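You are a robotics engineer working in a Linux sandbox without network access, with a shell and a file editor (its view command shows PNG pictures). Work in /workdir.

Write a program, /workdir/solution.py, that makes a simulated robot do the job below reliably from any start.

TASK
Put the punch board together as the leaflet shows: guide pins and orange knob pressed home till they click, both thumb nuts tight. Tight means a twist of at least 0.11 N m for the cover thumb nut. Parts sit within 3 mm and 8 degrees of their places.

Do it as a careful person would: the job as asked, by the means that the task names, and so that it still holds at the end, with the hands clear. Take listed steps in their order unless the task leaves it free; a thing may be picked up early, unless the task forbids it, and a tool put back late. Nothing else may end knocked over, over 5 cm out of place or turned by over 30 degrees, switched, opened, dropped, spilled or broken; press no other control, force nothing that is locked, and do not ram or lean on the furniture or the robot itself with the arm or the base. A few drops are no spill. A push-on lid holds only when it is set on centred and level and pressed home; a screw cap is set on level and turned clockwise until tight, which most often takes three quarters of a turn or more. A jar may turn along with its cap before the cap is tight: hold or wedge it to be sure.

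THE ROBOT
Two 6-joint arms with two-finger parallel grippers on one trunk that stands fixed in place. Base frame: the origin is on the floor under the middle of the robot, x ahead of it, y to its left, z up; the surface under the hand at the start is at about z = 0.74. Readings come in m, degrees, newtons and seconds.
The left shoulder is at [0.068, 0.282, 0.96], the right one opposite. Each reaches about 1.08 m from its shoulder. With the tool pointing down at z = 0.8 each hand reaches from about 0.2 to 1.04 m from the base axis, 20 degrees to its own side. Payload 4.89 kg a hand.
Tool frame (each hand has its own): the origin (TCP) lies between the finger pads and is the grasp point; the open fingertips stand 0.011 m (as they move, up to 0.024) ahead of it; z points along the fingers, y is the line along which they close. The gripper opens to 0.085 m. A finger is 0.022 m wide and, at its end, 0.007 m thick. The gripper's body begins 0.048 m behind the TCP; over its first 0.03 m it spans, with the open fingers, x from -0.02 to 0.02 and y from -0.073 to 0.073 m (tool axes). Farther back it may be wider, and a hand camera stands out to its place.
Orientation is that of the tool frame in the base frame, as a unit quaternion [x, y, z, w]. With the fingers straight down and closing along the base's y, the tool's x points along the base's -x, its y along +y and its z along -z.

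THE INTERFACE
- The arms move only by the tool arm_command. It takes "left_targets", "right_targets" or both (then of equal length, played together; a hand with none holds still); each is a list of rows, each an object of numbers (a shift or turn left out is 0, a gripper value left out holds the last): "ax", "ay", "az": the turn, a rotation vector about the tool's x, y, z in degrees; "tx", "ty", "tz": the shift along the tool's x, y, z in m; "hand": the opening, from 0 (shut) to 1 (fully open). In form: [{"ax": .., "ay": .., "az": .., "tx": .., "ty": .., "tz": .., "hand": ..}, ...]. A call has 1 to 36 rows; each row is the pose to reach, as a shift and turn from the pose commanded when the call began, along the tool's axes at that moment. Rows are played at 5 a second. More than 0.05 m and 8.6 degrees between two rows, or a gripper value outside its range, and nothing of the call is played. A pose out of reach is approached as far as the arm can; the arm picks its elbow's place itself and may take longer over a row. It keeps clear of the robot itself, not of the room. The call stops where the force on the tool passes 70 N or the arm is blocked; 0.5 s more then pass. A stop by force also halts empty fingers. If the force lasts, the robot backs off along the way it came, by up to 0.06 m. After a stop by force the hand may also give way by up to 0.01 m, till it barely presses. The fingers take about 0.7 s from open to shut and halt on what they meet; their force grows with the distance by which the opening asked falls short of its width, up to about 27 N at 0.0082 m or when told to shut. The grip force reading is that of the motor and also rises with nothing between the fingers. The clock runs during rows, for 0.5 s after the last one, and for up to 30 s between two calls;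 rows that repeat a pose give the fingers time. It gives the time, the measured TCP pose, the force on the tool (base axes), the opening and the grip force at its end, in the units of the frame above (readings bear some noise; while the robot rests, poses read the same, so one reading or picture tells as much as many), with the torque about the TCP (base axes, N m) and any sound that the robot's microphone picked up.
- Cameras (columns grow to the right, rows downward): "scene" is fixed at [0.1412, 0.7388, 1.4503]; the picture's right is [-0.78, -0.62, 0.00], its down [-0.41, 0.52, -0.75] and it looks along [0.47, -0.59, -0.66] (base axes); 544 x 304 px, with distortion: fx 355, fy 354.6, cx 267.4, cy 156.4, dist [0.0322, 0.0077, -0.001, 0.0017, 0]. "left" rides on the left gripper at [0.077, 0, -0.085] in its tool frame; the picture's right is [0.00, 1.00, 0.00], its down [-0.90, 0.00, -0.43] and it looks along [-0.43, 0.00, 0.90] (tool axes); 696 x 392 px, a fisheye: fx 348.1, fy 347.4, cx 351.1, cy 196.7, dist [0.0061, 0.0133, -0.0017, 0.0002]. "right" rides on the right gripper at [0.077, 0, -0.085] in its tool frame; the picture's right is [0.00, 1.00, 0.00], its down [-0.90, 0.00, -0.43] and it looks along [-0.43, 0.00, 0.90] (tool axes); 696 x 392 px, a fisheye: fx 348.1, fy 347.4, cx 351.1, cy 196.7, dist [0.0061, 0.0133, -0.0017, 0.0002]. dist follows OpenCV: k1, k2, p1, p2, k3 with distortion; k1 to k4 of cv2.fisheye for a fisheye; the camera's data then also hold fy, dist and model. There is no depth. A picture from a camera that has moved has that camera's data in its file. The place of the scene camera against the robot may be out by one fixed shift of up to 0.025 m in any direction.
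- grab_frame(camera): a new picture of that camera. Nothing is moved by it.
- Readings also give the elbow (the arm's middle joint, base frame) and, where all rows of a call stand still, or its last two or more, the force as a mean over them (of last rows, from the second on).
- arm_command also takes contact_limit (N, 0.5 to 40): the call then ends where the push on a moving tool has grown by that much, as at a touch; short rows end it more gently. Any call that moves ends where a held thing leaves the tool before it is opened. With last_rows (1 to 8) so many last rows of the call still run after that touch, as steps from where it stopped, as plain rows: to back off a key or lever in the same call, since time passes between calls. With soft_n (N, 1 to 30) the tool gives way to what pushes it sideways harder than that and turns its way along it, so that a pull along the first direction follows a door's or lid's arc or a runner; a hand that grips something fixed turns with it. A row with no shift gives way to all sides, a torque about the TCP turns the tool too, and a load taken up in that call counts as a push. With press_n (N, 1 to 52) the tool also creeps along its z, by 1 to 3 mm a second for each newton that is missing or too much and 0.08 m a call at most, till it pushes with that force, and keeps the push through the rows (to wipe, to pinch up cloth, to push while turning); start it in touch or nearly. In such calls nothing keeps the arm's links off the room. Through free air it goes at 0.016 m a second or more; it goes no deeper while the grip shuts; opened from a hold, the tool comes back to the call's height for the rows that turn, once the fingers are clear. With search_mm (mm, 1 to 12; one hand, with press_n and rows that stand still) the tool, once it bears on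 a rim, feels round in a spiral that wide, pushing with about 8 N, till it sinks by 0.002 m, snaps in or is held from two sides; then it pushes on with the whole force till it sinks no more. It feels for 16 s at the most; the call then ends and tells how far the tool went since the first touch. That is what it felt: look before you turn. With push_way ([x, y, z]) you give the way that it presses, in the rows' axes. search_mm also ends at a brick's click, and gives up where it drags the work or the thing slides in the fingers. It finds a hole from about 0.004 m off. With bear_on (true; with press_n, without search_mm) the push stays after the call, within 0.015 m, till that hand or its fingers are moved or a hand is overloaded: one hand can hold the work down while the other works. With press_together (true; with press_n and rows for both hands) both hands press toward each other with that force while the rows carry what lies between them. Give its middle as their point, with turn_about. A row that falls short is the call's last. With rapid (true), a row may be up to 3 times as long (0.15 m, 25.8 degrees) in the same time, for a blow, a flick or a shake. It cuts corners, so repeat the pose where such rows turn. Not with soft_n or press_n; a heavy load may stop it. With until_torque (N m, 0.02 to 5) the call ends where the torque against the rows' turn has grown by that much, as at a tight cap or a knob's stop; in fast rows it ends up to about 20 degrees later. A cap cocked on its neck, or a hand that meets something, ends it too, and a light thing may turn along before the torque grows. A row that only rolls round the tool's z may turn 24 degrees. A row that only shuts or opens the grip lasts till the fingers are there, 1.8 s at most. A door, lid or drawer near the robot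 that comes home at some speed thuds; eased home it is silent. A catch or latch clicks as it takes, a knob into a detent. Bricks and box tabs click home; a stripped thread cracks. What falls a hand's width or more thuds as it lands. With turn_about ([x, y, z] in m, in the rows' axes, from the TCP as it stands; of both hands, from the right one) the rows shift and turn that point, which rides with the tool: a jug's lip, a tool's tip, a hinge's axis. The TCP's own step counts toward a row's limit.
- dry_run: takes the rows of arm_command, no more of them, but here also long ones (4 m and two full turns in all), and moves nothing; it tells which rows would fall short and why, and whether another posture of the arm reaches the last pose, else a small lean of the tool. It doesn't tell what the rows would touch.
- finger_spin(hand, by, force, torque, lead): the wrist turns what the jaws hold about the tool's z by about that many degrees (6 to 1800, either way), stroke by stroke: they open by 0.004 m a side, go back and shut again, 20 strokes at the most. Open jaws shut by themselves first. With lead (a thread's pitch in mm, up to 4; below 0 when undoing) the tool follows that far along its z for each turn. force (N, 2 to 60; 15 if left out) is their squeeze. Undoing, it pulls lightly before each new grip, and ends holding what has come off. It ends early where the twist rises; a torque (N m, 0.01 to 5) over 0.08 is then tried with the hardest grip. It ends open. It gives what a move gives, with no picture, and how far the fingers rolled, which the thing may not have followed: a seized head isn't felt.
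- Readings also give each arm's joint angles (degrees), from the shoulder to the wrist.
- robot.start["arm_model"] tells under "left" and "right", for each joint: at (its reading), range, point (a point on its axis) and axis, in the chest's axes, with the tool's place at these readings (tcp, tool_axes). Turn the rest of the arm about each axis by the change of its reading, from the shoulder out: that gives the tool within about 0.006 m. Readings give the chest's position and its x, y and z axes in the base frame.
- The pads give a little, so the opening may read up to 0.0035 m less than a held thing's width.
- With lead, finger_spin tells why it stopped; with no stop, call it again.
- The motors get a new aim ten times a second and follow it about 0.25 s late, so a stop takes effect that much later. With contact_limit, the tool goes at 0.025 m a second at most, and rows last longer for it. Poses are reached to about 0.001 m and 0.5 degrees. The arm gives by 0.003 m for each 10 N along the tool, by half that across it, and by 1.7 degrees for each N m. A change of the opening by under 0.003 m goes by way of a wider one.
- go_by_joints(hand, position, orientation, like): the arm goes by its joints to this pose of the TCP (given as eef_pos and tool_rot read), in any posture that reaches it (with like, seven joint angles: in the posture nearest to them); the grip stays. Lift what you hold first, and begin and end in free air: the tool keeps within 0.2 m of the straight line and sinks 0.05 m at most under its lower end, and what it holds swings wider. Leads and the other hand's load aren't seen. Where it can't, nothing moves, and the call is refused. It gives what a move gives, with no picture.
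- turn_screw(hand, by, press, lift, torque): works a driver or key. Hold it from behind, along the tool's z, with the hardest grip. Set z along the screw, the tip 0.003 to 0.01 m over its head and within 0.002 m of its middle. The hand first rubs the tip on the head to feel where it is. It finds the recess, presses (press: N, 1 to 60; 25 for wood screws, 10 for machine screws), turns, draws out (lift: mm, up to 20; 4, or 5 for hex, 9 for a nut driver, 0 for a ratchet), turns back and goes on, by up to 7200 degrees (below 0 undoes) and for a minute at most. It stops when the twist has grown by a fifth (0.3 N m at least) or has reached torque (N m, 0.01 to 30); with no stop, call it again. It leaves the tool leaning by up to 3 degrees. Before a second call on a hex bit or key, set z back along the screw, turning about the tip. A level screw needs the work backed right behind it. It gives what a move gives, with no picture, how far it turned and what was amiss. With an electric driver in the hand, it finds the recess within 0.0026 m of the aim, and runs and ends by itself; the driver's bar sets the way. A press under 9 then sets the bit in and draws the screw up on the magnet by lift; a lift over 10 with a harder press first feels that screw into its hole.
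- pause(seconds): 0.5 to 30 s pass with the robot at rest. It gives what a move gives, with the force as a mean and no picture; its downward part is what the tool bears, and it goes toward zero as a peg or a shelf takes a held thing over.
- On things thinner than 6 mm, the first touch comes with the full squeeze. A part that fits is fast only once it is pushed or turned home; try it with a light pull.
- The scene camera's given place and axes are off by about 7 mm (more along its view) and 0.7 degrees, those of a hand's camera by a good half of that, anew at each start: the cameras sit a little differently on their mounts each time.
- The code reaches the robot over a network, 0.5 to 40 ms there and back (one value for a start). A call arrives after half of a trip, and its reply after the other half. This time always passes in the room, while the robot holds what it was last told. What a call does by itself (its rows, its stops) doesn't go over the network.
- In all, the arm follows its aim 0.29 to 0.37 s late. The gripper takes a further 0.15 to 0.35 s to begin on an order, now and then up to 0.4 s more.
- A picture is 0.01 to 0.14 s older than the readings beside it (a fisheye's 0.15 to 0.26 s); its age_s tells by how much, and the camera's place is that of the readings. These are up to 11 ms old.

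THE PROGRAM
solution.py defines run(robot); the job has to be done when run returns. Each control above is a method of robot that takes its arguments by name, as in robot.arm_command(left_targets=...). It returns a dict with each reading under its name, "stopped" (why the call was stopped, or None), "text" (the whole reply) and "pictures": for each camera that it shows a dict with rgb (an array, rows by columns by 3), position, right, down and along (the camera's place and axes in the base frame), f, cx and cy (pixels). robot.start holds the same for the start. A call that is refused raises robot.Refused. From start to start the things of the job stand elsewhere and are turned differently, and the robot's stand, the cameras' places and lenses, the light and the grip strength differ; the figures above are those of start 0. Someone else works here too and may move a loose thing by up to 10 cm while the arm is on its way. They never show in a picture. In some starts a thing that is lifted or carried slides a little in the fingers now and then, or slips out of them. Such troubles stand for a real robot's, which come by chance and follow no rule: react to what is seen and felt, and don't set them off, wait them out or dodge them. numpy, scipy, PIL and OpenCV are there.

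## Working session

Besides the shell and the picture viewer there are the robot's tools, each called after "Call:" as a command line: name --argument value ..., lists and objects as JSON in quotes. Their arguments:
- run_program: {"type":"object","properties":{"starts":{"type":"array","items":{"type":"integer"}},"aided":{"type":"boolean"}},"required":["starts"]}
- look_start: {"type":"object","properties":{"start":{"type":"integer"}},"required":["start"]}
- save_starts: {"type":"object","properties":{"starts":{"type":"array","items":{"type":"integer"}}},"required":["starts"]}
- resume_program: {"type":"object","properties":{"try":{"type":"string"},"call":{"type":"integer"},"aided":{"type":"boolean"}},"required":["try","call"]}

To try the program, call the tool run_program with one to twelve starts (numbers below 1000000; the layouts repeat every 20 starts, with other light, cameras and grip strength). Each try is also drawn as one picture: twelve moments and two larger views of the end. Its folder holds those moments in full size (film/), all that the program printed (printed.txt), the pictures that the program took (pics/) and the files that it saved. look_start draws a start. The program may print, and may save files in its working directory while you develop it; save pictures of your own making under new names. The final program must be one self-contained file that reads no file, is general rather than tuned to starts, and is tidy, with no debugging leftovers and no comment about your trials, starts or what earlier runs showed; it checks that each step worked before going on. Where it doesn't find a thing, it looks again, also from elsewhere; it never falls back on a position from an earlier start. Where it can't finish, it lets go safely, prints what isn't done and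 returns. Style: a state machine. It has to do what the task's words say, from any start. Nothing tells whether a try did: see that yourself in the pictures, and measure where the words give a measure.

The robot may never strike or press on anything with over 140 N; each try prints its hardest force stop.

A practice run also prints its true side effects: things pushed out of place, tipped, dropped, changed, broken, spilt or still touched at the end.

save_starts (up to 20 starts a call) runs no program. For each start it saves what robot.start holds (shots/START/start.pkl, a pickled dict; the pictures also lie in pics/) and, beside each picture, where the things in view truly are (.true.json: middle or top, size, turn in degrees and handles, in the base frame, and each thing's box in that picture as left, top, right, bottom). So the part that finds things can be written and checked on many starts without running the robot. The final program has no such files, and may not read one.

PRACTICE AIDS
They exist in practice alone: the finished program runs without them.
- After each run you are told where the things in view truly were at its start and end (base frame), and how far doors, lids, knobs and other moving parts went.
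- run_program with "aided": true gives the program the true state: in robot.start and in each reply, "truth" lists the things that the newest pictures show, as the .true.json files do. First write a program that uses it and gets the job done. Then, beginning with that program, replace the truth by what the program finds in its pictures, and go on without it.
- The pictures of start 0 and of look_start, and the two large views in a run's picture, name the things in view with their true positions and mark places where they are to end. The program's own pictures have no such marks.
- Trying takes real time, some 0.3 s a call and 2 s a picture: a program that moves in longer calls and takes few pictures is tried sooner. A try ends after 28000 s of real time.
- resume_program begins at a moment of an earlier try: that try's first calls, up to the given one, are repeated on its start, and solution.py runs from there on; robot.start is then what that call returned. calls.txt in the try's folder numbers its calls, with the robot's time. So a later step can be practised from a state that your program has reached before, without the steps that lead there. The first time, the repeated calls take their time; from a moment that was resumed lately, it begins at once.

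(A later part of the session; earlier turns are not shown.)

```bash
cd /workdir && cat src/e_parts.py src/f_cell.py src/g_find.py
```

```text
# ---------------------------------------------------------------- the parts

PIN_STANDS = [(-45, -70, 8.8, 18, 3.8), (-95, -70, 8.8, 18, 3.8)]
STYLUS_STAND = (95, 85, 11.8, 28, 7.2)
PUNCH_REST = (box(-94.7, -56.3, -65.7, -42), 24.7)

GREY = ((-0.12, -0.25, -3), (0.15, 0.2, 2))
CREAM = ((-0.12, -0.05, -0.7), (0.18, 0.35, 2))
BRASS = ((-0.1, 0.18, -3), (0.33, 1.2, 2))
ORANGE = ((0.15, 0.45, -3), (0.7, 1.6, 2))
BROWN = ((0.12, 0.05, -3), (0.9, 0.7, 0))

UPRIGHT, ON_FRONT, ON_BACK, UPSIDE_DOWN = np.eye(4), turn(x=90), turn(x=-90), turn(x=180)


class Thing:
    """Something on the table. Its pose is None as long as it hasn't been found."""

    def __init__(self, name, shape, pose=None):
        self.name, self.shape, self.pose = name, shape, pose

    @property
    def middle(self):
        return apply(self.pose, self.shape.middle)


class Part(Thing):
    """A part of the punch board. Its seat is its place on the base, or on the part that is its host."""

    rests = (UPRIGHT,)      # how it lies as a rule
    fallen = ()             # how else it can lie
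    doubles = ()            # turns after which it looks much the same
    tints = GREY            # the least and the most that its tint can be
    grips = ()              # where to hold it: x, y, lowest z, highest z, the way the fingers close, the width
    floor = 1.5             # the fingertips must stay above this height of the part
    slack = 0.0             # it may be let go so far above its seat
    stroke = 0.0            # it meets what guides it so far above its seat
    proud = 0.0             # it stands so far above its seat till it is pressed or turned home
    round = reversible = snaps = False

    def __init__(self, name, seat, host=None):
        super().__init__(name, self.shape)
        self.seat, self.host = seat, host
        self.arm = self.in_hand = None
        self.done = self.fast = False

    def resting(self, rest):
        """The part's pose when it lies that way on level ground, with its middle over the origin."""
        return shift(*-apply(rest, self.shape.middle)[:2], -apply(rest, self.shape.skin)[:, 2].min()) @ rest

    def turned(self, pose, by):
        return pose @ shift(*self.shape.middle) @ by @ shift(*-self.shape.middle)

    def equals(self, pose):
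        """All the poses that come to the same as this one."""
        if not self.round:
            return [pose]
        poses = [pose, self.turned(pose, UPSIDE_DOWN)] if self.reversible else [pose]
        poses = [p for p in poses if p[2, 2] > -0.4] or poses
        return [p @ turn(z=heading(p[2, :2]) + yaw) for p in poses for yaw in range(0, 360, 15)]


class Die(Part):
    shape, floor, stroke = die_shape(), 6.8, 5.4
    fallen = (UPSIDE_DOWN, ON_BACK, turn(y=90), turn(y=-90))
    grips = ((0, 11, 5, 14.8, 90, 26), (0, 9, 0, 14.8, 0, 48))


class Pin(Part):
    shape, floor, slack, stroke = pin_shape(), 17, 3, 9.7
    proud, snaps = 6.3, True
    round = reversible = True
    rests, fallen = (ON_FRONT,), (UPRIGHT,)
    grips = ((0, 0, 12, 35.5, 90, 6),)


class Spring(Part):
    shape, slack, stroke = spring_shape(), 12, 28
    round = reversible = True
    rests = (UPRIGHT, ON_FRONT)
    grips = ((0, 0, 0.5, 13.5, 90, 11.6),)


class Punch(Part):
    shape, floor, stroke = punch_shape(), 14, 14
    rests = (turn(x=-36.3), UPRIGHT)
    fallen = (turn(x=-163), ON_FRONT, ON_BACK, turn(y=65), turn(y=-65))
    grips = ((0, -1, 19.1, 29, 0, 44), (0, -8.4, 19.1, 29, 90, 38.8))


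class Fence(Part):
    shape, stroke = fence_shape(), 54
    fallen, doubles = (ON_FRONT,), (turn(z=180),)
    grips = ((5, 0, 0, 9.7, 90, 25.6),)


class InchFence(Fence):
    tints = CREAM


class CentimetreFence(Fence):
    tints = ORANGE


class Cover(Part):
    shape, floor, stroke = cover_shape(), 12, 44
    fallen, doubles = (UPSIDE_DOWN, ON_FRONT, ON_BACK), (turn(z=180),)
    grips = ((0, 0, 14, 33, 90, 51.8),)


class Nut(Part):
    shape, tints, floor, stroke, proud, round = nut_shape(), BRASS, 2.5, 10.3, 6.3, True
    rests, doubles = (UPRIGHT, ON_FRONT), (UPSIDE_DOWN,)
    grips = ((0, 0, 3, 13, 90, 22),)


class Knob(Part):
    shape, tints, floor, stroke, proud = knob_shape(), ORANGE, 13, 10, 3
    round = snaps = True
    rests, doubles = (UPRIGHT, ON_FRONT), (UPSIDE_DOWN,)
    grips = ((0, 0, 0, 21.4, 90, 30),)


class Stylus(Part):
    shape, tints, floor, slack, stroke, round = stylus_shape(), BROWN, 48, 20, 22, True
    rests = (ON_FRONT,)
    grips = ((0, 0, 30, 72, 90, 12),)


def leaflet_parts():
    """The parts in the leaflet's order."""
    die = Die("die block", shift(0, 44, 4.6))
    punch = Punch("notch punch", shift(0, 11, 9.8), die)
    return [die,
            Pin("left guide pin", shift(-13, 11, 5.2), die), Pin("right guide pin", shift(13, 11, 5.2), die),
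            Spring("left spring", shift(-13, 11, 14.9), die), Spring("right spring", shift(13, 11, 14.9), die),
            punch,
            InchFence("inch fence", shift(-78.5, 55, 10) @ turn(z=180)),
            CentimetreFence("centimetre fence", shift(78.5, 55, 10)),
            Cover("head cover", shift(0, 45, 20)),
            Nut("left thumb nut", shift(-50, 55, 53.7)), Nut("right thumb nut", shift(50, 55, 53.7)),
            Knob("orange knob", shift(0, -14.9, 29), punch),
            Stylus("stylus", shift(112, 83, 10))]


# ---------------------------------------------------------------- moving about the table

CRUISE = TABLE + 170


class Cell:
    """The two arms, and what is known of the things on the table."""

    def __init__(self, robot):
        self.robot = robot
        self.arms = [Arm(robot, "left"), Arm(robot, "right")]
        self.base = Thing("base", base_shape())
        self.leaflet = Thing("leaflet", leaflet_shape())
        self.boards = [Thing("board with the pins", board_shape(PIN_STANDS)),
                       Thing("board with the stylus", board_shape([STYLUS_STAND], [PUNCH_REST]))]
        self.parts = leaflet_parts()
        self.held = None

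    def things(self, *but):
        everything = [self.base, self.leaflet, *self.boards, *self.parts]
        return [thing for thing in everything if thing.pose is not None and thing not in (self.held, *but)]

    def ground(self, points, margin=0.0):
        """The height of the table, the board or the base under each point."""
        heights = np.full(points.shape[:-1], TABLE)
        for thing, half, top in [(board, (130, 120), 6) for board in self.boards] + [(self.base, (130, 94), 10)]:
            if thing.pose is not None:
                local = (points[..., :2] - thing.pose[:2, 3]) @ thing.pose[:2, :2]
                heights[(np.abs(local) - margin < half).all(-1)] = TABLE + top
        return heights

    def clearances(self, arm, tool, width, *but):
        """How much room the hand, the wrist and what the hand holds have towards each solid near them."""
        bodies = [(hand_shape(round(width)), tool)]
        if arm.holding:
            bodies.append((self.held.shape, tool @ self.held.in_hand))
        room, joints = [], arm.posture(tool)[3]
        for shape, pose in bodies:
            room.append([apply(pose, shape.skin)[:, 2].min() - TABLE])
            for thing in self.things(*but):
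                there = inv(pose) @ thing.pose
                if shape.distances(apply(there, [thing.shape.middle])).min() < thing.shape.radius + 40:
                    room.append(thing.shape.distances(apply(inv(there), shape.skin)).min(0))
                    room.append(shape.distances(apply(there, thing.shape.skin)).min(0))
        room.append([thing.shape.distances(apply(inv(thing.pose), joints)).min() - 70 for thing in self.things(*but)])
        return np.concatenate(room)

    def travel(self, arm, goal, width=None):
        """Takes the hand to a pose in free air, over and round what is in the way. The other arm makes room."""
        for other in self.arms:
            if other is not arm and goal is not arm.home and gap(other.tool, other.home)[0] > 20:
                self.travel(other, other.home)

        def above(pose, farthest=np.inf):
            x, y, z = pose[:3, 3]
            return arm.drawn_in(placed(pose, (min(x, farthest), y, max(z, CRUISE))))

        def room(route):
            widest = max(arm.width, width or 0)
            return min(min(self.clearances(arm, pose, widest).min(), 30 if arm.reaches(pose, -4) else 5)
                       for pose in arm.path(route, 25)[2:])

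        routes = [[goal], [above(arm.aim), above(goal), goal],
                  [above(arm.aim), above(arm.aim, 650), above(goal, 650), above(goal), goal]]
        routes = [[b for a, b in zip([arm.aim] + route, route) if b is goal or gap(a, b)[0] > 1 < gap(b, goal)[0]]
                  for route in routes]
        route = next((route for route in routes if room(route) > 25), None) or max(routes, key=room)
        arm.move(*route, step=24 if arm.holding else 42, rest=2, width=width)

    def look(self, arm, target, distance, yaw, pitch=0.0, roll=0.0):
        """A view of the target; yaw counts from the arm's own way to it. The hand leans as its reach demands."""
        way = heading(target - arm.shoulder)
        for farther in (0, 40, 90, 150):
            for lean in (0, 6, -6, 12, -12, 18, -20, 24, 32, 40):
                about = shift(*target) @ turn(z=way)
                tool = about @ turn(y=-lean) @ viewpoint(np.zeros(3), distance + farther, yaw, pitch, roll)
                width = None if arm.holding else 85
                if arm.reaches(tool, 15) and self.clearances(arm, tool, width or arm.width).min() > 28:
                    self.travel(arm, tool, width)
                    return [arm.view()]
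        return []

    def look_over(self, target, distance, yaw=0.0, arm=None):
        """Two views of the target, from either side."""
        arm = arm or min(self.arms, key=lambda arm: np.linalg.norm(target - arm.shoulder))
        return [view for roll in (22, -22) for view in self.look(arm, target, distance, yaw, 0, roll)]

    def sweep(self, offset):
        """Views of all the table within reach; each offset gives other viewpoints."""
        views = []
        for arm in self.arms:
            stops = [(610 - 0.4 * offset, -20), (760 - 0.4 * offset, -15), (885, 10)]
            for y in (490 + offset, 280 + offset, 80 + offset):
                for x, pitch in stops:
                    self.travel(arm, arm.drawn_in(shift(x, y * arm.sign, TABLE + 195) @ turn(y=-pitch) @ DOWN), 85)
                    views.append(arm.view())
                stops.reverse()
        return views


# ---------------------------------------------------------------- finding things

LEVEL = (5, 5, 0.01, 0.01, 0.01, 5)
LOOSE = (5, 5, 5, 12, 12, 12)
SEEN = 0.48


def best_views(views, point, count):
    """The views that show a point from nearest and most from above."""
    showing = [view for view in views if view.shows(view.project(point), 15)]
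    return sorted(showing, key=lambda view: np.square(view.eye - point).sum() / (view.eye - point)[2])[:count]


def tint(shape, pose, views):
    """A shape's colour against the table's: the logs of red / green, of green / blue and of the brightness."""
    inside = apply(pose, np.vstack([k * c + (1 - k) * c.mean(0) for c in shape.corners for k in (0.35, 0.7)]))
    colours = [np.zeros(3)]
    for view in views:
        pixels = view.project(inside)
        colours.append(np.log((view.sample(pixels[None])[0][view.shows(pixels)] + 8) / (view.grey + 8)))
    red, green, blue = np.vstack(colours).mean(0)
    return np.array([red - green, green - blue, green])


class Finder(Cell):
    """Finds the things in views of the table."""

    def guess_base(self, views):
        return Relief(views, (400, -400), (1100, 400), 3).search(self.base.shape, UPRIGHT, 3)

    def follow_base(self, views):
        """Moves the base and what is built on it to where the views show it. Tells whether they do."""
        built = [part for part in self.parts if part.done]
        hiding = [part for part in self.parts if part.pose is not None]
        views = best_views(views, self.base.middle, 6) or views
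        pose, score = fit(self.base.shape, self.base.pose, views, LEVEL, others=hiding)
        if score < 0.66:
            anew = best_fit(self.base.shape, self.guess_base(views), views, LEVEL)
            pose, score = max((pose, score), anew, key=lambda f: f[1])
        log('base', pose, score)  #DEV
        if score < SEEN:
            return False
        for part in built:
            part.pose = pose @ inv(self.base.pose) @ part.pose
        self.base.pose = pose
        return True

    def find_leaflet(self, views):
        shape, (x, y) = self.leaflet.shape, self.base.pose[:2, 3]
        relief = Relief(views, (x + 80, y - 300), (x + 400, y + 300), 4)
        for guess in relief.search(shape, shift(z=5) @ turn(z=-90) @ turn(x=60), 3, 80):
            near = best_views(views, guess[:3, 3], 6)
            pose = fit(shape, guess, near, LEVEL)[0]
            pose, score = best_fit(shape, [pose @ shift(x=along) for along in range(-96, 97, 8)], near, LEVEL, (8, 4, 2))
            log('leaflet', pose, score)  #DEV
            if score > 0.4:
                self.leaflet.pose = pose
                for view in views:
                    view.mask(shape, pose, 1)
                return

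    def find_board(self, board, views):
        guesses = Relief(views, (400, -700), (1100, 700), 4).search(board_shape(), UPRIGHT, 3, 180)
        fits = [best_fit(board.shape, (pose, pose @ turn(z=180)), best_views(views, pose[:3, 3], 6), LEVEL)
                for pose in guesses]
        pose, score = max(fits, key=lambda f: f[1], default=(None, 0.0))
        log(board.name, pose, score)  #DEV
        if score > 0.58:
            board.pose = pose

    def lies_free(self, part, pose):
        """Whether the part could lie there: on the ground, and not within something else."""
        middle, skin = apply(pose, [part.shape.middle]), apply(pose, part.shape.skin)
        return (-7 < (skin[:, 2] - self.ground(skin)).min() < 12 and
                all(thing.shape.distances(apply(inv(thing.pose), middle)).min() > (4 if thing in self.parts else 1.5)
                    for thing in self.things(part)))

    def around(self, part, point, distance=90):
        """The things that may hide a part."""
        return [thing for thing in self.things(part, self.leaflet)
                if thing.shape.distances(apply(inv(thing.pose), [point])).min() < distance]

    def recognise(self, part, pose, views):
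        """The pose near this one that fits the views best, and how well; 0 if the colour is another."""
        middle = apply(pose, part.shape.middle)
        others = self.around(part, middle, 40)
        pose, score = best_fit(part.shape, [pose] + [part.turned(pose, by) for by in part.doubles], views, LOOSE, others=others)
        if score > 0.25:
            steps = np.vstack([np.diag([0, 0, 4, 14, 14, 0])[2:5] * way for way in (1, -1)] + [np.zeros(6)])
            guesses = [shift(*middle) @ nudge(step) @ shift(*-middle) @ pose for step in steps]
            pose, score = best_fit(part.shape, guesses, views, LOOSE, others=others)
            pose, score = best_fit(part.shape, [pose] + [part.turned(pose, by) for by in part.doubles], views, LOOSE, others=others)
        colour = tint(part.shape, pose, views)
        log('   rec', part.name, pose, score, colour, np.array([fit(part.shape, part.turned(pose, by), views, LOOSE, others=others)[1] for by in part.doubles]))  #DEV
        return pose, score * np.all((part.tints[0] < colour) & (colour < part.tints[1]))

    def find_in_stand(self, part, views):
        for board, stands, kind in zip(self.boards, (PIN_STANDS, [STYLUS_STAND]), (Pin, Stylus)):
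            for stand in stands if isinstance(part, kind) and board.pose is not None else ():
                pose = board.pose @ shift(*stand[:2], 6)
                if all(gap(pose, other.pose)[0] > 10 for other in self.things(part)):
                    pose, score = fit(part.shape, pose, best_views(views, pose[:3, 3], 5), (1, 1, 0.3, 2, 2, 1), (4, 2.5, 1.5), [board], pose)
                    log('   stand', part.name, pose, score)  #DEV
                    if score > 0.3:
                        return pose
        return None

    def find_lying(self, part, views, relief):
        best, best_score = None, SEEN
        for rests in (part.rests, part.fallen):
            fits = []
            for rest in rests:
                guesses = relief.search(part.shape, part.resting(rest), 60, 0 if part.round and rest is UPRIGHT else 360)
                for pose in [pose for pose in guesses if self.lies_free(part, pose)][:5]:
                    near = best_views(views, apply(pose, part.shape.middle), 4)
                    fits.append((*fit(part.shape, pose, near, LOOSE), near))
            for pose, score, near in sorted(fits, key=lambda f: -f[1])[:4]:
                if score > best_score - 0.15:
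                    pose, score = self.recognise(part, pose, near)
                    if score > best_score and self.lies_free(part, pose):
                        best, best_score = pose, score
            if best_score > 0.65:
                break
        log('found', part.name, best, best_score)  #DEV
        return best

    def find_parts(self, parts, views, low=(0, -780), high=(1180, 780)):
        front = min(thing.pose[0, 3] for thing in self.things(self.leaflet, *self.parts)) - 210
        relief = Relief(views, (max(low[0], front), low[1]), high, 1.5, self.ground)
        for part in parts:
            part.pose = None
        for part in parts:
            part.pose = self.find_in_stand(part, views)
        for part in sorted(parts, key=lambda part: -part.shape.radius):
            if part.pose is None:
                part.pose = self.find_lying(part, views, relief)

    def settled(self, part, pose, score, views):
        """The pose, laid flat on the ground if the views agree with that."""
        middle = apply(pose, part.shape.middle)
        for rest in part.rests + part.fallen:
            spun = pose @ turn(z=heading(pose[2, :2]) - 90) if part.round else pose
            up = spun[:3, :3] @ rest[2, :3]
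            if angle(up, UP) < (30 if isinstance(part, Spring) else 12):
                flat = shift(*middle) @ swing(up, UP) @ shift(*-middle) @ spun
                flat = shift(z=self.ground(middle[None])[0] - apply(flat, part.shape.skin)[:, 2].min()) @ flat
                flat, flat_score = fit(part.shape, flat, views, LEVEL, (3, 1.5), self.around(part, middle, 40))
                log('   settled', flat, flat_score)  #DEV
                if flat_score > score - (0.15 if isinstance(part, Spring) else 0.06):
                    return flat
        return pose
```

```bash
cd /workdir && cat src/h_plan.py src/i_job.py
```

```text
# ---------------------------------------------------------------- planning a grasp

Plan = namedtuple("Plan", "cost arm source hold target slack width opening", defaults=(np.inf,) + (None,) * 7)
LEANS = (0, 4, -4, 9, -9, 15, -15, 22, -22, 30, -30, 38, -38, 45, -45, 52, -52)


class Planner(Finder):
    """Chooses the arm and the hold that take a part from where it lies to where it is wanted."""

    def seat_of(self, part):
        return (part.host or self.base).pose @ part.seat

    def hold(self, part, grip, way, floor, lying):
        """The tool's pose on the part, as deep as the floor and the ground under the lying poses allow."""
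        x, y, low, high, _, width = grip
        tips = placed(way, (x, y, (low + high) / 2)) @ shift(z=min((high - low) / 2 + 3, 16))
        corners = [(a, side * (width / 2 + out), 0) for a in (-11, 11) for side in (-1, 1) for out in (0, 14)]
        tips = shift(z=max(0, floor - apply(tips, corners)[:, 2].min())) @ tips
        for pose in lying:
            points, up = apply(pose @ tips, corners), (pose @ tips)[2, :3] * (1, 0, 1)
            tips = tips @ shift(*up * max(0, (self.ground(points, 2) + 1.6 - points[:, 2]).max()) / (up @ up + 1e-6))
        touched = apply(inv(tips), [(x, y, z) for z in np.arange(low, high, 0.25)])
        bite = 0.25 * np.sum((np.abs(touched[:, 0]) < 11) & (touched[:, 2] < 0))
        return tips @ shift(z=-fingertips(width)), 25 / bite ** 2 if bite > 2.4 else np.inf

    def strain(self, arm, tool, rise):
        """How awkward it is for the arm to come down to a pose; infinite if it can't."""
        tilt, raised = angle(tool[:3, 2], -UP), shift(z=rise) @ tool
        if tilt > 56 or abs(tool[2, 1]) > 0.66 or not (arm.reaches(tool) and arm.reaches(raised)):
            return np.inf
        stretch, _, roll, _ = arm.posture(raised)
        return (tilt / 30) ** 2 + 4 * tool[2, 1] ** 2 + (roll / 220) ** 2 + max(0, stretch - 795) / 30

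    def squeeze(self, arm, tool, opening, part):
        """How tight it is round the hand on its way down to a pose; infinite if it would touch something."""
        room = np.concatenate([self.clearances(arm, shift(z=z) @ tool, opening, part) for z in (0, 15)])
        return 0.5 * np.exp(-room / 2).sum() if room.min() > 0.7 else np.inf

    def easiest(self, arm, options, opening, part, bound):
        """The best of some options, each a cost, a tool pose and more, once the room round the hand is counted."""
        best = (bound,)
        for cost, tool, *more in sorted(options, key=lambda option: option[0]):
            if cost >= best[0]:
                break
            cost += self.squeeze(arm, tool, opening, part)
            if cost < best[0]:
                best = (cost, tool, *more)
        return best if len(best) > 1 else None

    def plan(self, part, targets, seated, leans=LEANS):
        best, sources = Plan(), part.equals(part.pose)
        for lean, arm, grip, side, play in product(leans, self.arms, part.grips, (90,) if part.round else (90, -90), (14, 7)):
            way, width = turn(z=grip[4] + side) @ turn(y=lean) @ DOWN, grip[5]
            floor = part.floor - part.slack * (abs(lean) > 25) if targets[0][2, 2] > 0.7 else -np.inf
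            picks = []
            for source in sources:
                if (source @ way)[2, 2] < -0.55:
                    hold, cost = self.hold(part, grip, way, floor, [source] if seated else [targets[0], source])
                    cost += abs(lean) / 100 + 4 / play + self.strain(arm, source @ hold, 20)
                    picks.append((cost, source @ hold, source, hold))
            pick = self.easiest(arm, picks, width + play, part, best.cost)
            if pick and hand_shape(round(width + 3)).distances(apply(inv(pick[3]), part.shape.skin)).min() > 0.5:
                cost, _, source, hold = pick
                puts = []
                for target, slack in product(targets, {0, part.slack / 2, part.slack} if seated else {0}):
                    tool = shift(z=slack) @ target @ hold
                    puts.append((cost + slack / 6 + self.strain(arm, tool, part.stroke + 5), tool, target, slack))
                put = self.easiest(arm, puts, width + 8, part, best.cost)
                if put:
                    best = Plan(put[0], arm, source, hold, *put[2:], width, width + play)
        return best

    def free_spot(self, part):
        """A level place with room for the part, as handy for both arms as there is."""
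        middle = np.mean([board.pose[:3, 3] for board in self.boards], 0)
        spots = np.array([middle + (x, y, 0) for x in range(-160, 130, 10) for y in range(-420, 421, 10)])
        spots[:, 2] = self.ground(spots, part.shape.radius + 12)
        level = (spots[:, 2] == self.ground(spots, -part.shape.radius)) & (spots[:, 2] < TABLE + 8)
        room = np.min([thing.shape.distances(apply(inv(thing.pose), spots + 5 * UP))[:, int(thing in self.boards):].min(1)
                       for thing in self.things(part)], 0) - part.shape.radius
        far = np.max([np.linalg.norm((spots - arm.shoulder)[:, :2], axis=1) for arm in self.arms], 0)
        cost = 1000 * ~level + 8 * np.maximum(45 - room, 0) + np.maximum(far, 780) + 0.05 * np.linalg.norm(spots - middle, axis=1)
        return spots[np.argmin(cost)]

    def plan_to_seat(self, part):
        return self.plan(part, part.equals(self.seat_of(part)), True, LEANS[:1] if isinstance(part, Nut) else LEANS)

    def plan_to_table(self, part):
        """A plan to lay the part down at a handy spot: the right way up, or else nearer to that."""
        if isinstance(part, (Pin, Stylus)):
            rests = part.rests
        else:
            ways = part.rests[1:] + part.fallen + tuple(inv(rest) for rest in part.fallen if isinstance(part, Fence))
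            rests = part.rests[:1] + tuple(rest for rest in ways if part.pose[2, 2] - 0.2 < rest[2, 2] < 0.7)
        spot = shift(*self.free_spot(part))
        for rest in rests:
            targets = [spot @ turn(z=yaw) @ part.resting(rest) for yaw in range(0, 360, 30)]
            if part.round and rest is not UPRIGHT:
                targets = [target @ turn(z=90) for target in targets]
            plan = self.plan(part, targets, False, LEANS if rest[2, 2] > 0.7 else range(-150, 151, 15))
            if plan.arm:
                return plan
        return Plan()

    def plan_to_press(self, part, point):
        """The arm and the tool pose that set the tip of a shut finger on a point of a part."""
        best = Plan()
        for arm in self.arms:
            tools = [shift(*point) @ turn(z=yaw) @ turn(y=lean) @ DOWN @ shift(0, 3.5 * isinstance(part, Pin), -fingertips(0))
                     for yaw in range(0, 360, 30) for lean in (0, -5, -10, -18)]
            options = [(self.strain(arm, tool, 20) + 0.3 * (arm is not part.arm), tool) for tool in tools]
            found = self.easiest(arm, options, 0, part, best.cost)
            if found:
                best = Plan(found[0], arm, target=found[1])
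        return best.arm, best.target


# ---------------------------------------------------------------- the job, as a state machine

TWIST = 0.15
PATIENCE = {"survey": 4, "search": 8, "pick": 9, "carry": 24, "insert": 8, "push": 3, "tighten": 8}


class Stuck(Exception):
    """The job can't go on."""


class Job(Planner):
    """Each state is a method that returns the next state."""

    def __init__(self, robot):
        super().__init__(robot)
        self.part, self.way, self.views = self.parts[0], None, []
        self.visits = Counter()
        self.spin = self.as_seen = self.last_seen = None
        self.to_seat = False

    # -------- helpers

    def over_seat(self, height):
        """The tool pose that holds the part so far above its seat."""
        return self.seat_of(self.part) @ shift(z=height) @ self.spin @ inv(self.part.in_hand)

    def height(self):
        """How far the held part is above its seat."""
        return self.part.arm.tool[2, 3] - self.over_seat(0)[2, 3]

    def see_hold(self, view, guesses):
        """Where the held part seems to be in the hand."""
        fits = [fit(self.part.shape, view.tool @ guess, [view], (1.5, 0.3, 2, 0.5, 5, 0.5), pivot=view.tool @ shift(z=15))
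                for guess in guesses]
        pose, score = max(fits, key=lambda f: f[1] + 0.06 * (f is fits[0]))
        return inv(view.tool) @ pose, score

    def follow_slide(self, view):
        """Takes account of how the held part has slid in the fingers. Tells whether it has."""
        part, down = self.part, -view.tool[2, :3] * (1, 0, 1)
        guesses = [shift(*by * down) @ shift(z=15) @ turn(y=tilt) @ shift(z=-15) @ self.as_seen
                   for by in (0, 3, 6, 10) for tilt in (0, 12, -12)]
        seen, score = self.see_hold(view, guesses)
        slide = seen @ inv(self.as_seen)
        moved = apply(seen, part.shape.middle) - apply(self.as_seen, part.shape.middle)
        slid = score > 0.35 and (np.linalg.norm(moved) > 1.2 or gap(seen, self.as_seen)[1] > 1 + 35 / part.shape.radius)
        log('slide', slid, moved, turn_of(slide), score, 'w', part.arm.width, 'expect', apply(view.tool @ part.in_hand, part.shape.middle), devtruth(part, view.tool))  #DEV
        if slid:
            part.in_hand, self.as_seen = slide @ part.in_hand, seen
        part.pose = view.tool @ part.in_hand
        return slid

    def let_go(self):
        arm = self.part.arm
        if arm.holding:
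            self.part.pose = arm.tool @ self.part.in_hand
        self.held, arm.holding = None, False
        arm.grip(self.way.width + 8)

    def rise(self, arm):
        """Takes the open hand up and away from the work."""
        arm.move(arm.drawn_in(shift(z=16) @ arm.aim), step=5, rest=0)
        arm.move(arm.drawn_in(shift(z=65) @ arm.aim), step=20, rest=0)

    def on_seat(self, part, views):
        """The part's pose on or near its seat, and how well the views show it there."""
        seat = self.seat_of(part)
        tilt = min(4, part.shape.radius / 7)
        return best_fit(part.shape, [seat, seat @ shift(z=3), seat @ shift(z=6)], views, (1.5, 1.5, 2, tilt, tilt, 2),
                        (4, 2.5, 1.5), self.around(part, seat[:3, 3]))

    # -------- states: finding

    def survey(self):
        self.views = self.sweep((0, 100, -70, 40)[self.visits["survey"] - 1])
        if self.base.pose is None:
            return self.tune_cameras
        return self.take_stock if self.follow_base(self.views) else self.survey

    def tune_cameras(self):
        guesses = self.guess_base(self.views)
        if not guesses:
            return self.survey
        self.base.pose = guesses[0]
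        self.find_leaflet(self.views)
        for arm in reversed(self.arms):
            own = [view for view in self.views if view.side == arm.side]
            for stance in ((300, 0, -12), (250, 0, 0, 22), (240, -70), (270, -130),
                           (250, 0, 20), (250, 0, 0, -22), (270, 70), (240, 130)):
                own += self.look(arm, apply(self.base.pose, (0, 15, 10)), *stance)
            showing = [view for view in own if Trace(view, self.base.shape, self.base.pose).share > 0.5]
            pose, mount, score = calibrate(self.base.shape, self.base.pose, showing, arm.mount)
            log(arm.side, len(showing), pose, mount, score)  #DEV
            if score < 0.55:
                self.base.pose = None
                return self.survey
            self.base.pose, arm.mount = pose, mount
            for view in own:
                view.correct(mount)
            self.views = [view for view in self.views if view.side != arm.side] + own
        return self.take_stock

    def take_stock(self):
        for board in self.boards:
            self.find_board(board, self.views)
        self.find_parts([part for part in self.parts if not part.done], self.views)
        missing = any(thing.pose is None for thing in (self.part, *self.boards))
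        return self.survey if missing else self.locate

    def search(self):
        """Looks round the place where the part was last seen."""
        centre, yaw = placed(np.eye(4), (*self.last_seen[:2], TABLE)), 50 * self.visits["search"]
        arm = min(self.arms, key=lambda arm: np.linalg.norm(self.last_seen - arm.shoulder))
        self.part.pose, self.views = None, []
        for way in range(yaw, yaw + 360, 72):
            self.views += self.look(arm, apply(centre @ turn(z=way), (85, 0, 0)), 230, 0)
        if np.linalg.norm(self.last_seen - self.base.middle) < 200:
            self.follow_base(self.views)
        self.find_parts([self.part], self.views, self.last_seen[:2] - 220, self.last_seen[:2] + 220)
        return self.locate

    def locate(self):
        """Measures the part's pose from near by."""
        part = self.part
        if part.pose is None:
            return self.survey
        self.last_seen = part.middle
        yaw = (0, 70, -70)[(self.visits["locate"] - 1) % 3]
        views = self.look_over(part.middle, 175 + 0.6 * part.shape.radius, yaw)
        pose, score = self.recognise(part, part.pose, views)
        if score < SEEN:
            return self.search
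        part.pose = self.settled(part, pose, score, views)
        log('located', part.pose, part.middle, devtruth(part, part.pose))  #DEV
        return self.pick

    # -------- states: moving a part

    def pick(self):
        part = self.part
        plan = self.plan_to_seat(part)
        self.to_seat = plan.cost < 6
        if not self.to_seat:
            staged = self.plan_to_table(part)
            self.to_seat = plan.arm is not None and (plan.cost < staged.cost + 3 or self.visits["lay_down"] > 0)
            plan = plan if self.to_seat else staged
        if not plan.arm:
            return self.locate
        self.way, arm, tool = plan, plan.arm, plan.source @ plan.hold
        self.spin = inv(self.seat_of(part)) @ plan.target
        part.arm, arm.clicked = arm, False
        log('plan', self.to_seat, plan.cost, arm.side, 'hold', plan.hold, 'pick', tool, 'put', plan.target @ plan.hold, plan.opening, plan.slack)  #DEV

        up = unit(tool[2, :3] * (1, 0, 1))
        clear = apply(part.pose, part.shape.skin)[:, 2].max() + 8 - apply(tool, (0, 0, 24))[2]
        self.travel(arm, arm.drawn_in(tool @ shift(*up * (clear + 26))), plan.opening)
        arm.move(arm.drawn_in(tool @ shift(*up * clear)), step=10, rest=2)
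        pose, score = fit(part.shape, part.pose, [arm.view()], (1, 1, 0.3, 1, 1, 2), (4, 2), self.around(part, part.middle))
        log('hover', pose, score, gap(pose, part.pose))  #DEV
        if score < 0.3 or gap(pose, part.pose)[0] > 2:
            self.rise(arm)
            return self.locate
        if arm.feel(tool, 3) and gap(tool, arm.tool)[0] > 2.5:
            self.rise(arm)
            return self.survey if self.visits["pick"] % 2 == 0 else self.locate
        if isinstance(part, Pin) and abs(part.pose[2, 2]) < 0.5:
            arm.feel(tool @ shift(*up * -5), 0.7, 2)
        log('down', inv(tool) @ arm.tool, arm.force)  #DEV

        arm.grip(0)
        log('gripped', arm.width, arm.force)  #DEV
        if abs(arm.width - plan.width + 0.7) > 3:
            self.let_go()
            self.rise(arm)
            return self.locate
        x, _, z = (inv(arm.tool) @ plan.source)[:3, 3]
        part.in_hand = placed(inv(plan.hold), (x, inv(plan.hold)[1, 3], z))
        self.held, arm.holding = part, True
        self.as_seen, score = self.see_hold(arm.view(), [part.in_hand])
        log('inhand', (self.as_seen - part.in_hand)[:3, 3], turn_of(self.as_seen @ inv(part.in_hand)), score)  #DEV
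        arm.move(arm.aim @ shift(*up * 24), step=5, rest=0)
        for _ in range(3):
            arm.move(arm.drawn_in(shift(z=24) @ arm.aim), step=15, rest=0)
            if self.clearances(arm, arm.aim, arm.width).min() > 8:
                break
        return self.carry if self.to_seat else self.lay_down

    def lay_down(self):
        """Sets the part down where it can be taken anew."""
        part, arm = self.part, self.part.arm
        self.travel(arm, arm.drawn_in(shift(z=55) @ self.way.target @ inv(part.in_hand)))
        self.follow_slide(arm.view())
        tool = self.way.target @ inv(part.in_hand)
        if not arm.feel(shift(z=6) @ tool, 5):
            arm.feel(shift(z=-4) @ tool, 1, 2)
        log('laid', (arm.tool - tool)[:3, 3], arm.force)  #DEV
        self.let_go()
        self.rise(arm)
        return self.locate

    def carry(self):
        """Brings the part over its seat, and looks whether the part and the base are still where they were."""
        part, arm = self.part, self.part.arm
        level = TABLE - self.seat_of(part)[2, 3]
        self.travel(arm, arm.drawn_in(self.over_seat(level + 96)))
        before = self.over_seat(0)
        arm.move(arm.drawn_in(self.over_seat(level + 76)), step=15, rest=2)
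        view = arm.view()
        slid = self.follow_slide(view)
        if not self.follow_base([view]) and not self.follow_base(self.look_over(self.base.middle, 320, 0, arm)):
            return self.put_aside
        tool = self.over_seat(self.way.slack)
        askew = isinstance(part, Nut) and angle(tool[:3, 2], -UP) > 4
        if askew or not arm.reaches(tool, -25 if isinstance(part, Nut) else -3):
            return self.put_aside
        return self.carry if gap(before, self.over_seat(0))[0] > 8 else self.insert

    def put_aside(self):
        """Chooses a place on the table for a part that can't go on its seat as it is held."""
        part, arm = self.part, self.part.arm
        spot, lying = shift(*self.free_spot(part)), placed(self.way.source, (0, 0, 0))
        targets = [spot @ turn(z=yaw) @ part.resting(lying) for yaw in range(0, 360, 30)]
        target = min(targets, key=lambda target: self.strain(arm, target @ inv(part.in_hand), 50))
        self.way = self.way._replace(target=target)
        return self.lay_down

    def insert(self):
        part, arm, slack = self.part, self.part.arm, self.way.slack
        deep_enough = max(part.proud, slack) + 1.5
        if not arm.feel(self.over_seat(part.stroke + 5), 5):
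            if not arm.feel(self.over_seat(max(part.stroke - 5, slack)), 1):
                arm.feel(self.over_seat(slack or -3), 1.5)
        log('home', self.height(), (arm.tool - self.over_seat(0))[:2, 3], arm.force)  #DEV
        if self.height() > deep_enough:
            self.follow_slide(arm.view())
        if self.height() > deep_enough:
            arm.press(9 if part.snaps else 7, search_mm=4)
            log('searched', self.height(), (arm.tool - self.over_seat(0))[:2, 3], arm.force)  #DEV
        if self.height() > deep_enough + 0.8 and not isinstance(part, Knob):
            arm.move(arm.drawn_in(shift(z=part.stroke + 8 - self.height()) @ arm.aim), step=5)
            return self.carry if self.visits["insert"] % 3 else self.put_aside
        if part.snaps:
            return self.snap
        return self.tighten if isinstance(part, Nut) else self.draw_near if isinstance(part, Cover) else self.release

    def draw_near(self):
        """Slides the base a little by the cover, if no hand could stand upright over a stud."""
        arm = self.part.arm
        tools = [self.seat_of(nut) @ shift(z=75) @ DOWN for nut in self.parts if isinstance(nut, Nut)]
        pull = max((min(((other.drawn_in(tool) - tool)[:3, 3] for other in self.arms), key=np.linalg.norm)
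                    for tool in tools), key=np.linalg.norm)
        if pull.any():
            pull = unit(pull) * min(np.linalg.norm(pull) + 4, 38)
            arm.move(shift(*pull + 1.5 * unit(pull)) @ arm.aim, shift(*pull) @ arm.aim, step=2, contact_limit=20)
            for thing in (self.base, *[part for part in self.parts if part.done]):
                thing.pose = shift(*pull) @ thing.pose
        return self.release

    def release(self):
        self.let_go()
        self.rise(self.part.arm)
        return self.check

    # -------- states: making a part fast

    def snap(self):
        """Presses the held part home, with no more force than the fingers' hold bears."""
        arm = self.part.arm
        for force in (12, 15):
            if not arm.clicked:
                arm.press(force)
                log('snap', self.height(), (arm.tool - self.over_seat(0))[:2, 3], arm.force, arm.clicked)  #DEV
        self.part.fast = arm.clicked
        return self.release

    def push(self):
        """Presses on top of a part that hasn't clicked yet."""
        part = self.part
        top = apply(part.pose, (0, 0, part.shape.skin[:, 2].max()))
        arm, tool = self.plan_to_press(part, top)
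        if not arm:
            raise Stuck("there is no room to press it")
        arm.clicked = False
        self.travel(arm, arm.drawn_in(shift(z=60) @ tool), 0)
        if not arm.feel(shift(z=5) @ tool, 5):
            arm.feel(shift(z=-8) @ tool, 1, 3)
        log('touch', (arm.tool - tool)[:3, 3], arm.tool[:3, 3])  #DEV
        for force in (16, 24, 32, 40, 48):
            if not arm.clicked:
                arm.press(force)
        part.fast = arm.clicked
        self.rise(arm)
        return self.check

    def tighten(self):
        part, arm = self.part, self.part.arm
        self.held, arm.holding, part.pose = None, False, self.seat_of(part)
        reply = arm.note(self.robot.finger_spin(hand=arm.side, by=1080, force=15, torque=TWIST, lead=0.8))
        log('spin', self.height(), (arm.tool - self.over_seat(0))[:2, 3], reply['stopped'], reply.get('fingers rolled'), reply.get('strokes'))  #DEV
        part.fast = "torque asked for" in str(reply["stopped"])
        if not part.fast:
            x, y, z = apply(part.pose, (0, 0, fingertips(22) + 4))
            upright = swing(arm.tool[:3, 2], -UP) @ arm.tool
            arm.feel(placed(upright, (x, y, max(z, arm.tool[2, 3]))), 2)
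            return self.tighten
        devtight(self)  #DEV
        self.rise(arm)
        return self.check

    # -------- states: checking and ending

    def check(self):
        """Looks whether the part sits on its seat, if need be from other sides too."""
        part, views = self.part, []
        self.last_seen = part.middle
        for yaw in (0, 80):
            views += self.look_over((part.middle + apply(self.base.pose, (0, 40, 30))) / 2, 200, yaw, part.arm)
            self.follow_base(views)
            pose, score = self.on_seat(part, views)
            distance, tilt = gap(pose, self.seat_of(part))[0], angle(pose[:3, 2], self.seat_of(part)[:3, 2])
            log('   seat', part.name, inv(self.base.pose) @ pose, score, distance, tilt, part.fast, devtruth(part, pose))  #DEV
            if score > 0.45 and distance < 2.5 + part.proud * (not part.fast) and tilt < 7:
                break
        else:
            part.fast = False
            if isinstance(part, Knob): part.pose = pose; return self.push  #DEV
            return self.locate
        part.pose = pose
        if part.snaps and not part.fast:
            return self.push
        part.done = True
        for host in (other.host for other in self.parts if other.host and other.host.done and not other.done):
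            spreads = LEVEL if isinstance(host, Die) else (1, 1, 0.3, 4, 2, 1)
            host.pose, score = fit(host.shape, self.seat_of(host), views, spreads, (4, 2.5, 1.5), self.around(host, host.middle))
            log('   host', host.name, inv(self.base.pose) @ host.pose, score, devtruth(host, host.pose))  #DEV
        if isinstance(part, Knob): log('   punch', devtruth(self.parts[5], pose))  #DEV
        return self.next_part

    def next_part(self):
        self.visits.clear()
        self.part = next((part for part in self.parts if not part.done), None)
        return self.locate if self.part else self.finish

    def recover(self):
        """The part has slipped out of the hand."""
        self.let_go()
        self.last_seen = self.part.middle
        self.rise(self.part.arm)
        return self.search

    def finish(self):
        for arm in self.arms:
            self.travel(arm, arm.home, 85)


def run(robot):
    robot = devwrap(robot)  #DEV
    job = Job(robot)
    state = job.survey
    state = devresume(job, state)  #DEV
    try:
        while state:
            devstate(job, state)  #DEV
            job.visits[state.__name__] += 1
            if job.visits[state.__name__] > PATIENCE.get(state.__name__, 30):
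                raise Stuck(state.__name__)
            try:
                state = state()
            except Dropped:
                state = job.recover
    except Stuck as trouble:
        print("Not done:", job.part.name, trouble)
    finally: devsave(job)  #DEV
```

```bash
cd /workdir && cat build.py dev/devlog.py dev/env.py dev/flow.py dev/ed.py dev/tr.py dev/slides.py; ls dev; ls; ls tries 2>/dev/null | head -50
```

```text
"""build.py [final] | [RUN:CALL ...] [extra.py]"""
import sys,glob,pickle,re
src=''.join(open(f).read() for f in sorted(glob.glob('/workdir/src/*.py')))
a=sys.argv[1:]
if a and a[0]=='final': out=''.join(l for l in src.splitlines(True) if '#DEV' not in l)
else:
    out=src+'\n\n'+open('/workdir/dev/devlog.py').read();R=[]
    for x in a:
        if ':' in x:
            run,n=x.split(':');S=pickle.load(open(f'/workdir/runs/{run}/dump.pkl','rb'))['snaps'];s=[s for s in S if s['n']==int(n)][-1]
            t=[float(l.split()[1]) for l in open(f'/workdir/runs/{run}/calls.txt') if l.split()[0]==n][0]
            print(s['state'],s['part'],t);R.append((t,s))
    if R: out+='_RESUME=%r\n'%pickle.dumps(R)
    if a and a[-1].endswith('.py'): out+=open(a[-1]).read()
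open('/workdir/solution.py','w').write(out);compile(out,'s','exec')
import pickle,time
np.set_printoptions(suppress=True,linewidth=250,precision=2)
_LOG=[];_VIEWS=[];_TRUTH=[];_ST=dict(t=0,n=0,t0=time.time())
def ps(p): return 'None' if p is None else '(%.1f %.1f %.1f | %.1f %.1f %.1f)'%(*p[:3,3],*Rotation.from_matrix(p[:3,:3]).as_euler('ZYX',degrees=True))
def log(*a):
    s='[%d t%.0f v%d] '%(_ST['n'],_ST['t'],len(_VIEWS))+' '.join(ps(x) if getattr(x,'shape',0)==(4,4) else '%.2f'%x if isinstance(x,(float,np.floating)) else str(x) for x in a)
    if _ST.get('echo'): print(s)
    elif _ST.get('live'): open('log.txt','a').write(s+'\n')
def devnote(arm,r):
    _ST['t']=r.get('t',0)
    if r is not arm.robot.start:
        _ST['n']+=1;_ST['live']=1;open('replies.txt','a').write('#%d %s\n'%(_ST['n'],' | '.join(l for l in r['text'].split('\n') if not l.startswith(('chest','left_' if arm.side=='right' else 'right_','truth')) and 'elbow' not in l and 'allow a turn' not in l and 'angles' not in l)))
def devview(arm,v):
    v.n=len(_VIEWS);v.width=arm.width;v.t=_ST['t'];v.state=_ST.get('state')
    d=dict(v.__dict__);d['rgb']=cv2.imencode('.png',v.rgb)[1];d['blind']=cv2.imencode('.png',v.blind)[1];d['truth']=_ST.get('truth');_VIEWS.append(d)
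def devwrap(robot):
    g=robot.grab_frame;_ST['truth']=robot.start.get('truth');_ST['live']=1
    class W:
        start=dict({'arm_model':{'left':{'point':[[.06,.42,0]]},'right':{'point':[[.06,-.42,0]]}}},**(robot.start if 'left_eef_pos' in robot.start else robot.pause(seconds=.5)))
        def __getattr__(s,k): return getattr(robot,k)
        def grab_frame(s,**k):
            r=g(**k);_ST['n']+=1;_ST['truth']=r.get('truth');return r
    return W()
def devsave(c):
    log('real',time.time()-_ST['t0'],'cpu',time.process_time())
    pickle.dump(dict(views=_VIEWS,mounts={a.side:a.mount for a in c.arms},snaps=_TRUTH),open('dump.pkl','wb'))


_KEY={'die':'die b','spring':'spring','notch':'notch','inch':'inch f','centim':'centim','head':'head','thumb':'thumb','knob':'knob','pin':'guide','stylus':'stylus'}
def devtruth(p,near):
    k=[_KEY[k] for k in _KEY if k in p.name][0];tr=[t for t in _ST.get('truth') or [] if k in t['name']]
    if not tr: return ''
    t=min(tr,key=lambda t:np.linalg.norm(np.array(t['centre'])*1000-near[:3,3]));return 'TRUE %s tilt %s z %s'%((np.array(t['centre'])*1000).round(),t['tilt'],t['foot_top_z'])
_RESUME=None
def devstate(j,state):
    _ST['state']=state.__name__;log('STATE',state.__name__,j.part.name if j.part else '')
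    simple=lambda o:{k:v for k,v in o.__dict__.items() if v is None or isinstance(v,(np.ndarray,int,float,bool,str,np.bool_))}
    ev=[j.base,j.leaflet,*j.boards,*j.parts]
    _TRUTH.append(dict(n=_ST['n'],v=len(_VIEWS),state=state.__name__,things=[simple(t) for t in ev],job=simple(j),arms=[p.arm and p.arm.side for p in j.parts],mounts=[a.mount for a in j.arms],openings=[a.opening for a in j.arms],
        part=j.part and j.parts.index(j.part),held=bool(j.held),way=j.way and tuple(j.way._replace(arm=j.way.arm.side))))
def devrestore(j,s):
    A={a.side:a for a in j.arms};j.__dict__.update(s['job'])
    for t,d in zip([j.base,j.leaflet,*j.boards,*j.parts],s['things']): t.__dict__.update({k:v for k,v in d.items() if k!='seat'})
    for p,a in zip(j.parts,s['arms']): p.arm=A.get(a)
    for a,m,o in zip(j.arms,s['mounts'],s['openings']): a.mount=m;a.opening=o
    j.part=None if s['part'] is None else j.parts[s['part']];j.held=j.part if s['held'] else None
    if s['way']: j.way=Plan(*s['way']);j.way=j.way._replace(arm=A[j.way.arm])
    return getattr(j,s['state'])
def devresume(j,state):
    if not _RESUME: return state
    s=min(pickle.loads(_RESUME),key=lambda r:abs(r[0]-j.robot.start['t']))[1];_ST['n']=s['n'];return devrestore(j,s)

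def devtight(j): pass
import sys,pickle,glob,time,json,os
sys.path.insert(0,'/workdir/dev')
from mont import mont,crop
from truth import truth
for _f in sorted(glob.glob('/workdir/src/*.py')): exec(compile(open(_f).read(),_f,'exec'))
np.set_printoptions(suppress=True,linewidth=200,precision=2)
def T4(t):
    T=shift(*t[0]*1000);T[:3,:3]=t[1];return T
def closeups():
    V=[];m=pickle.load(open('/workdir/tmp/m9t.pkl','rb'))
    for run in('004_start9','005_start9'):
        for p in pickle.load(open(f'/workdir/runs/{run}/log.pkl','rb')):
            tool=T4(p['tcp']);v=View(p,tool@CAMERA);v.tool=tool;v.tag=p['tag'];v.side=p['hand'];v.correct(m[v.side]);v.mask(hand_shape(85,False),tool,5);V.append(v)
    return lambda *t:[v for v in V if v.tag in t]
def draw(view,shape,pose,k=3,r=None,g=.6,others=(),size=None,dots=True):
    t=Trace(view,shape,pose,others)
    if len(t.points)<2: return np.zeros((10,10,3),np.uint8)
    t.search(2);lo,hi=t.pixels.min(0),t.pixels.max(0);c=(lo+hi)/2
    r=r or (hi-lo).max()/2+8
    if size: k=size/2/r
    im=np.ascontiguousarray(crop(view.rgb,c,r,k,g))
    for p,q,o in zip(t.pixels,t.quality,t.offset) if dots else ():
        x=(p-c+r)*k;cv2.circle(im,(int(x[0]*16),int(x[1]*16)),12,(0,255,0) if q>.4 and abs(o)<.8 else (255,0,0),-1,cv2.LINE_AA,4)
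    return im
def ps(p): return '(%.1f %.1f %.1f | %.1f %.1f %.1f)'%(*p[:3,3],*Rotation.from_matrix(p[:3,:3]).as_euler('ZYX',degrees=True))
class Fake:
    def __init__(s,n): s.start=pickle.load(open(f'/workdir/shots/{n%20}/start.pkl','rb'))
def survey(s,run='006'):
    D,T=pickle.load(open(glob.glob(f'/workdir/runs/*_start{s}/survey.pkl')[0],'rb'));V=[]
    for d in D: v=View.__new__(View);v.__dict__.update(d);V.append(v)
    return V,T
exec(open('/workdir/dev/devlog.py').read())
def dump(run,lo=0,hi=None):
    D=pickle.load(open(sorted(glob.glob(f'/workdir/runs/{run}/dump.pkl'))[-1],'rb'));V=[];T={}
    for d in D['views'][lo:hi]:
        v=View.__new__(View);v.__dict__.update(d);v.rgb=cv2.imdecode(v.rgb,-1);v.blind=cv2.imdecode(v.blind,-1);v.correct(D['mounts'][v.side]);V.append(v)
        for t in v.truth or []: T[(t['name'],tuple(t['centre']))]=t
    return V,[T[k] for k in sorted(T)],D
SETS=[0,1,2,23,24,5,26,7,8,29,30,31,32,13,34,35,36,17,38,39]
def dataset(s):
    if s<20:
        V,T=survey(s);m=pickle.load(open('/workdir/tmp/cal.pkl','rb'))[s]
        for v in V: v.correct(m[v.side]);v.state='cal' if v.tag=='cal' else 'survey'
    else: V,T,_=dump(f'009_start{s}')
    for v in V: v.blind[:]=0;v.mask(hand_shape(85,False),v.tool,7)
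    return V,T
import sys,glob,re
for d in sorted(glob.glob(f'/workdir/runs/{sys.argv[1]}*')):
    o=[];cur=None
    for l in open(d+'/log.txt'):
        m=re.match(r'\[(\d+) t(\d+) v(\d+)\] STATE (\w+) (.*)',l)
        if m:
            if m[5]!=cur: cur=m[5];o.append([cur,m[1]])
            if m[4] not in('next_part',): o[-1].append(m[4])
        if ' real ' in l: real=l.split('real')[1].strip()
    print('==',d.split('/')[-1],real)
    for x in o:
        s=' '.join(x[2:]).replace('survey tune_cameras take_stock ','')
        if not re.fullmatch(r'locate pick carry insert (release|snap release|draw_near release|(tighten ?){1,3}) ?check|finish|inspect finish',s): print('   ',x[0],'@'+x[1],':',s)
def sub(f,a,b):
    import glob
    p=f if '/' in f else glob.glob('/workdir/src/*'+f+'.py')[0];s=open(p).read();assert s.count(a)==1,(f,s.count(a),a);open(p,'w').write(s.replace(a,b))
import sys,pickle
D=pickle.load(open(f'/workdir/runs/{sys.argv[1]}/dump.pkl','rb'));keys=sys.argv[2].split(',')
for n in map(int,sys.argv[3:]):
    v=D['views'][n];print(n,v['state'],'; '.join('%s %s y%d t%d z%d-%d'%(t['name'].split()[-1],[round(1000*c) for c in t['centre']],t['yaw'],t['tilt'],*[round(1000*z) for z in t['foot_top_z']]) for t in v['truth'] if any(k in t['name'] for k in keys)))
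import sys,glob,pickle,numpy as np
np.set_printoptions(suppress=True,precision=1)
K={'die':'die b','spring':'spring','notch':'notch','inch':'inch f','centim':'centim','head':'head','thumb':'thumb','knob':'knob','pin':'guide','stylus':'stylus'}
N=['die','pin','pin','spring','spring','notch','inch','centim','head','thumb','thumb','knob','stylus']
tot=0
for d in sorted(glob.glob(f'/workdir/runs/{sys.argv[1]}*/dump.pkl')):
    D=pickle.load(open(d,'rb'));S=D['snaps'];V=D['views']
    for a,b in zip(S,S[1:]):
        if a['state']=='pick' and b['state'] in('carry','lay_down') and b['v']<len(V) and V[b['v']]['state']==b['state']:
            o=[];tot+=1
            for v in V[b['v']-1],V[b['v']]:
                T=[t for t in v['truth'] if K[N[a['part']]] in t['name']];R=v['tool']
                t=min(T,key=lambda t:np.linalg.norm(np.array(t['centre'])*1000-R[:3,3]));o.append(((np.array(t['centre'])*1000-R[:3,3])@R[:3,:3],t['tilt'],np.degrees(np.arccos(-R[2,2])),v['width']))
            if np.linalg.norm(o[1][0]-o[0][0])>1.3 or 1<o[1][1]<178: print(d.split('/')[-2],N[a['part']],b['v'],o[1][0]-o[0][0],'tilt',o[0][1],o[1][1],'lean %.0f %.0f'%(o[0][2],o[1][2]),'w %.1f %.1f'%(o[0][3],o[1][3]))
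    last={}
    for v in V:
        for t in v['truth'] or []:
            if not any(k in t['name'] for k in('spring','guide','thumb')):
                c=np.array(t['centre'])*1000
                if t['name'] in last and np.linalg.norm(c-last[t['name']])>12 and c[2]<775 and abs(c[2]-last[t['name']][2])<8 and v['state'] in('pick','locate','survey','tune_cameras') or t['name'] in last and 'board' in t['name'] and np.linalg.norm(c-last[t['name']])>6: print('   MOVED',d.split('/')[-2],t['name'],v['n'],v['state'],last[t['name']],c)
                last[t['name']]=c
print(tot)
d2.py
det.py
devlog.py
dims.py
ed.py
env.py
flow.py
lib0.py
mont.py
plans.py
slides.py
tr.py
truth.py
x1.py
x2.py
build.py
dev
pics
runs
shots
solution.py
src
src_v1
start0
tmp
```

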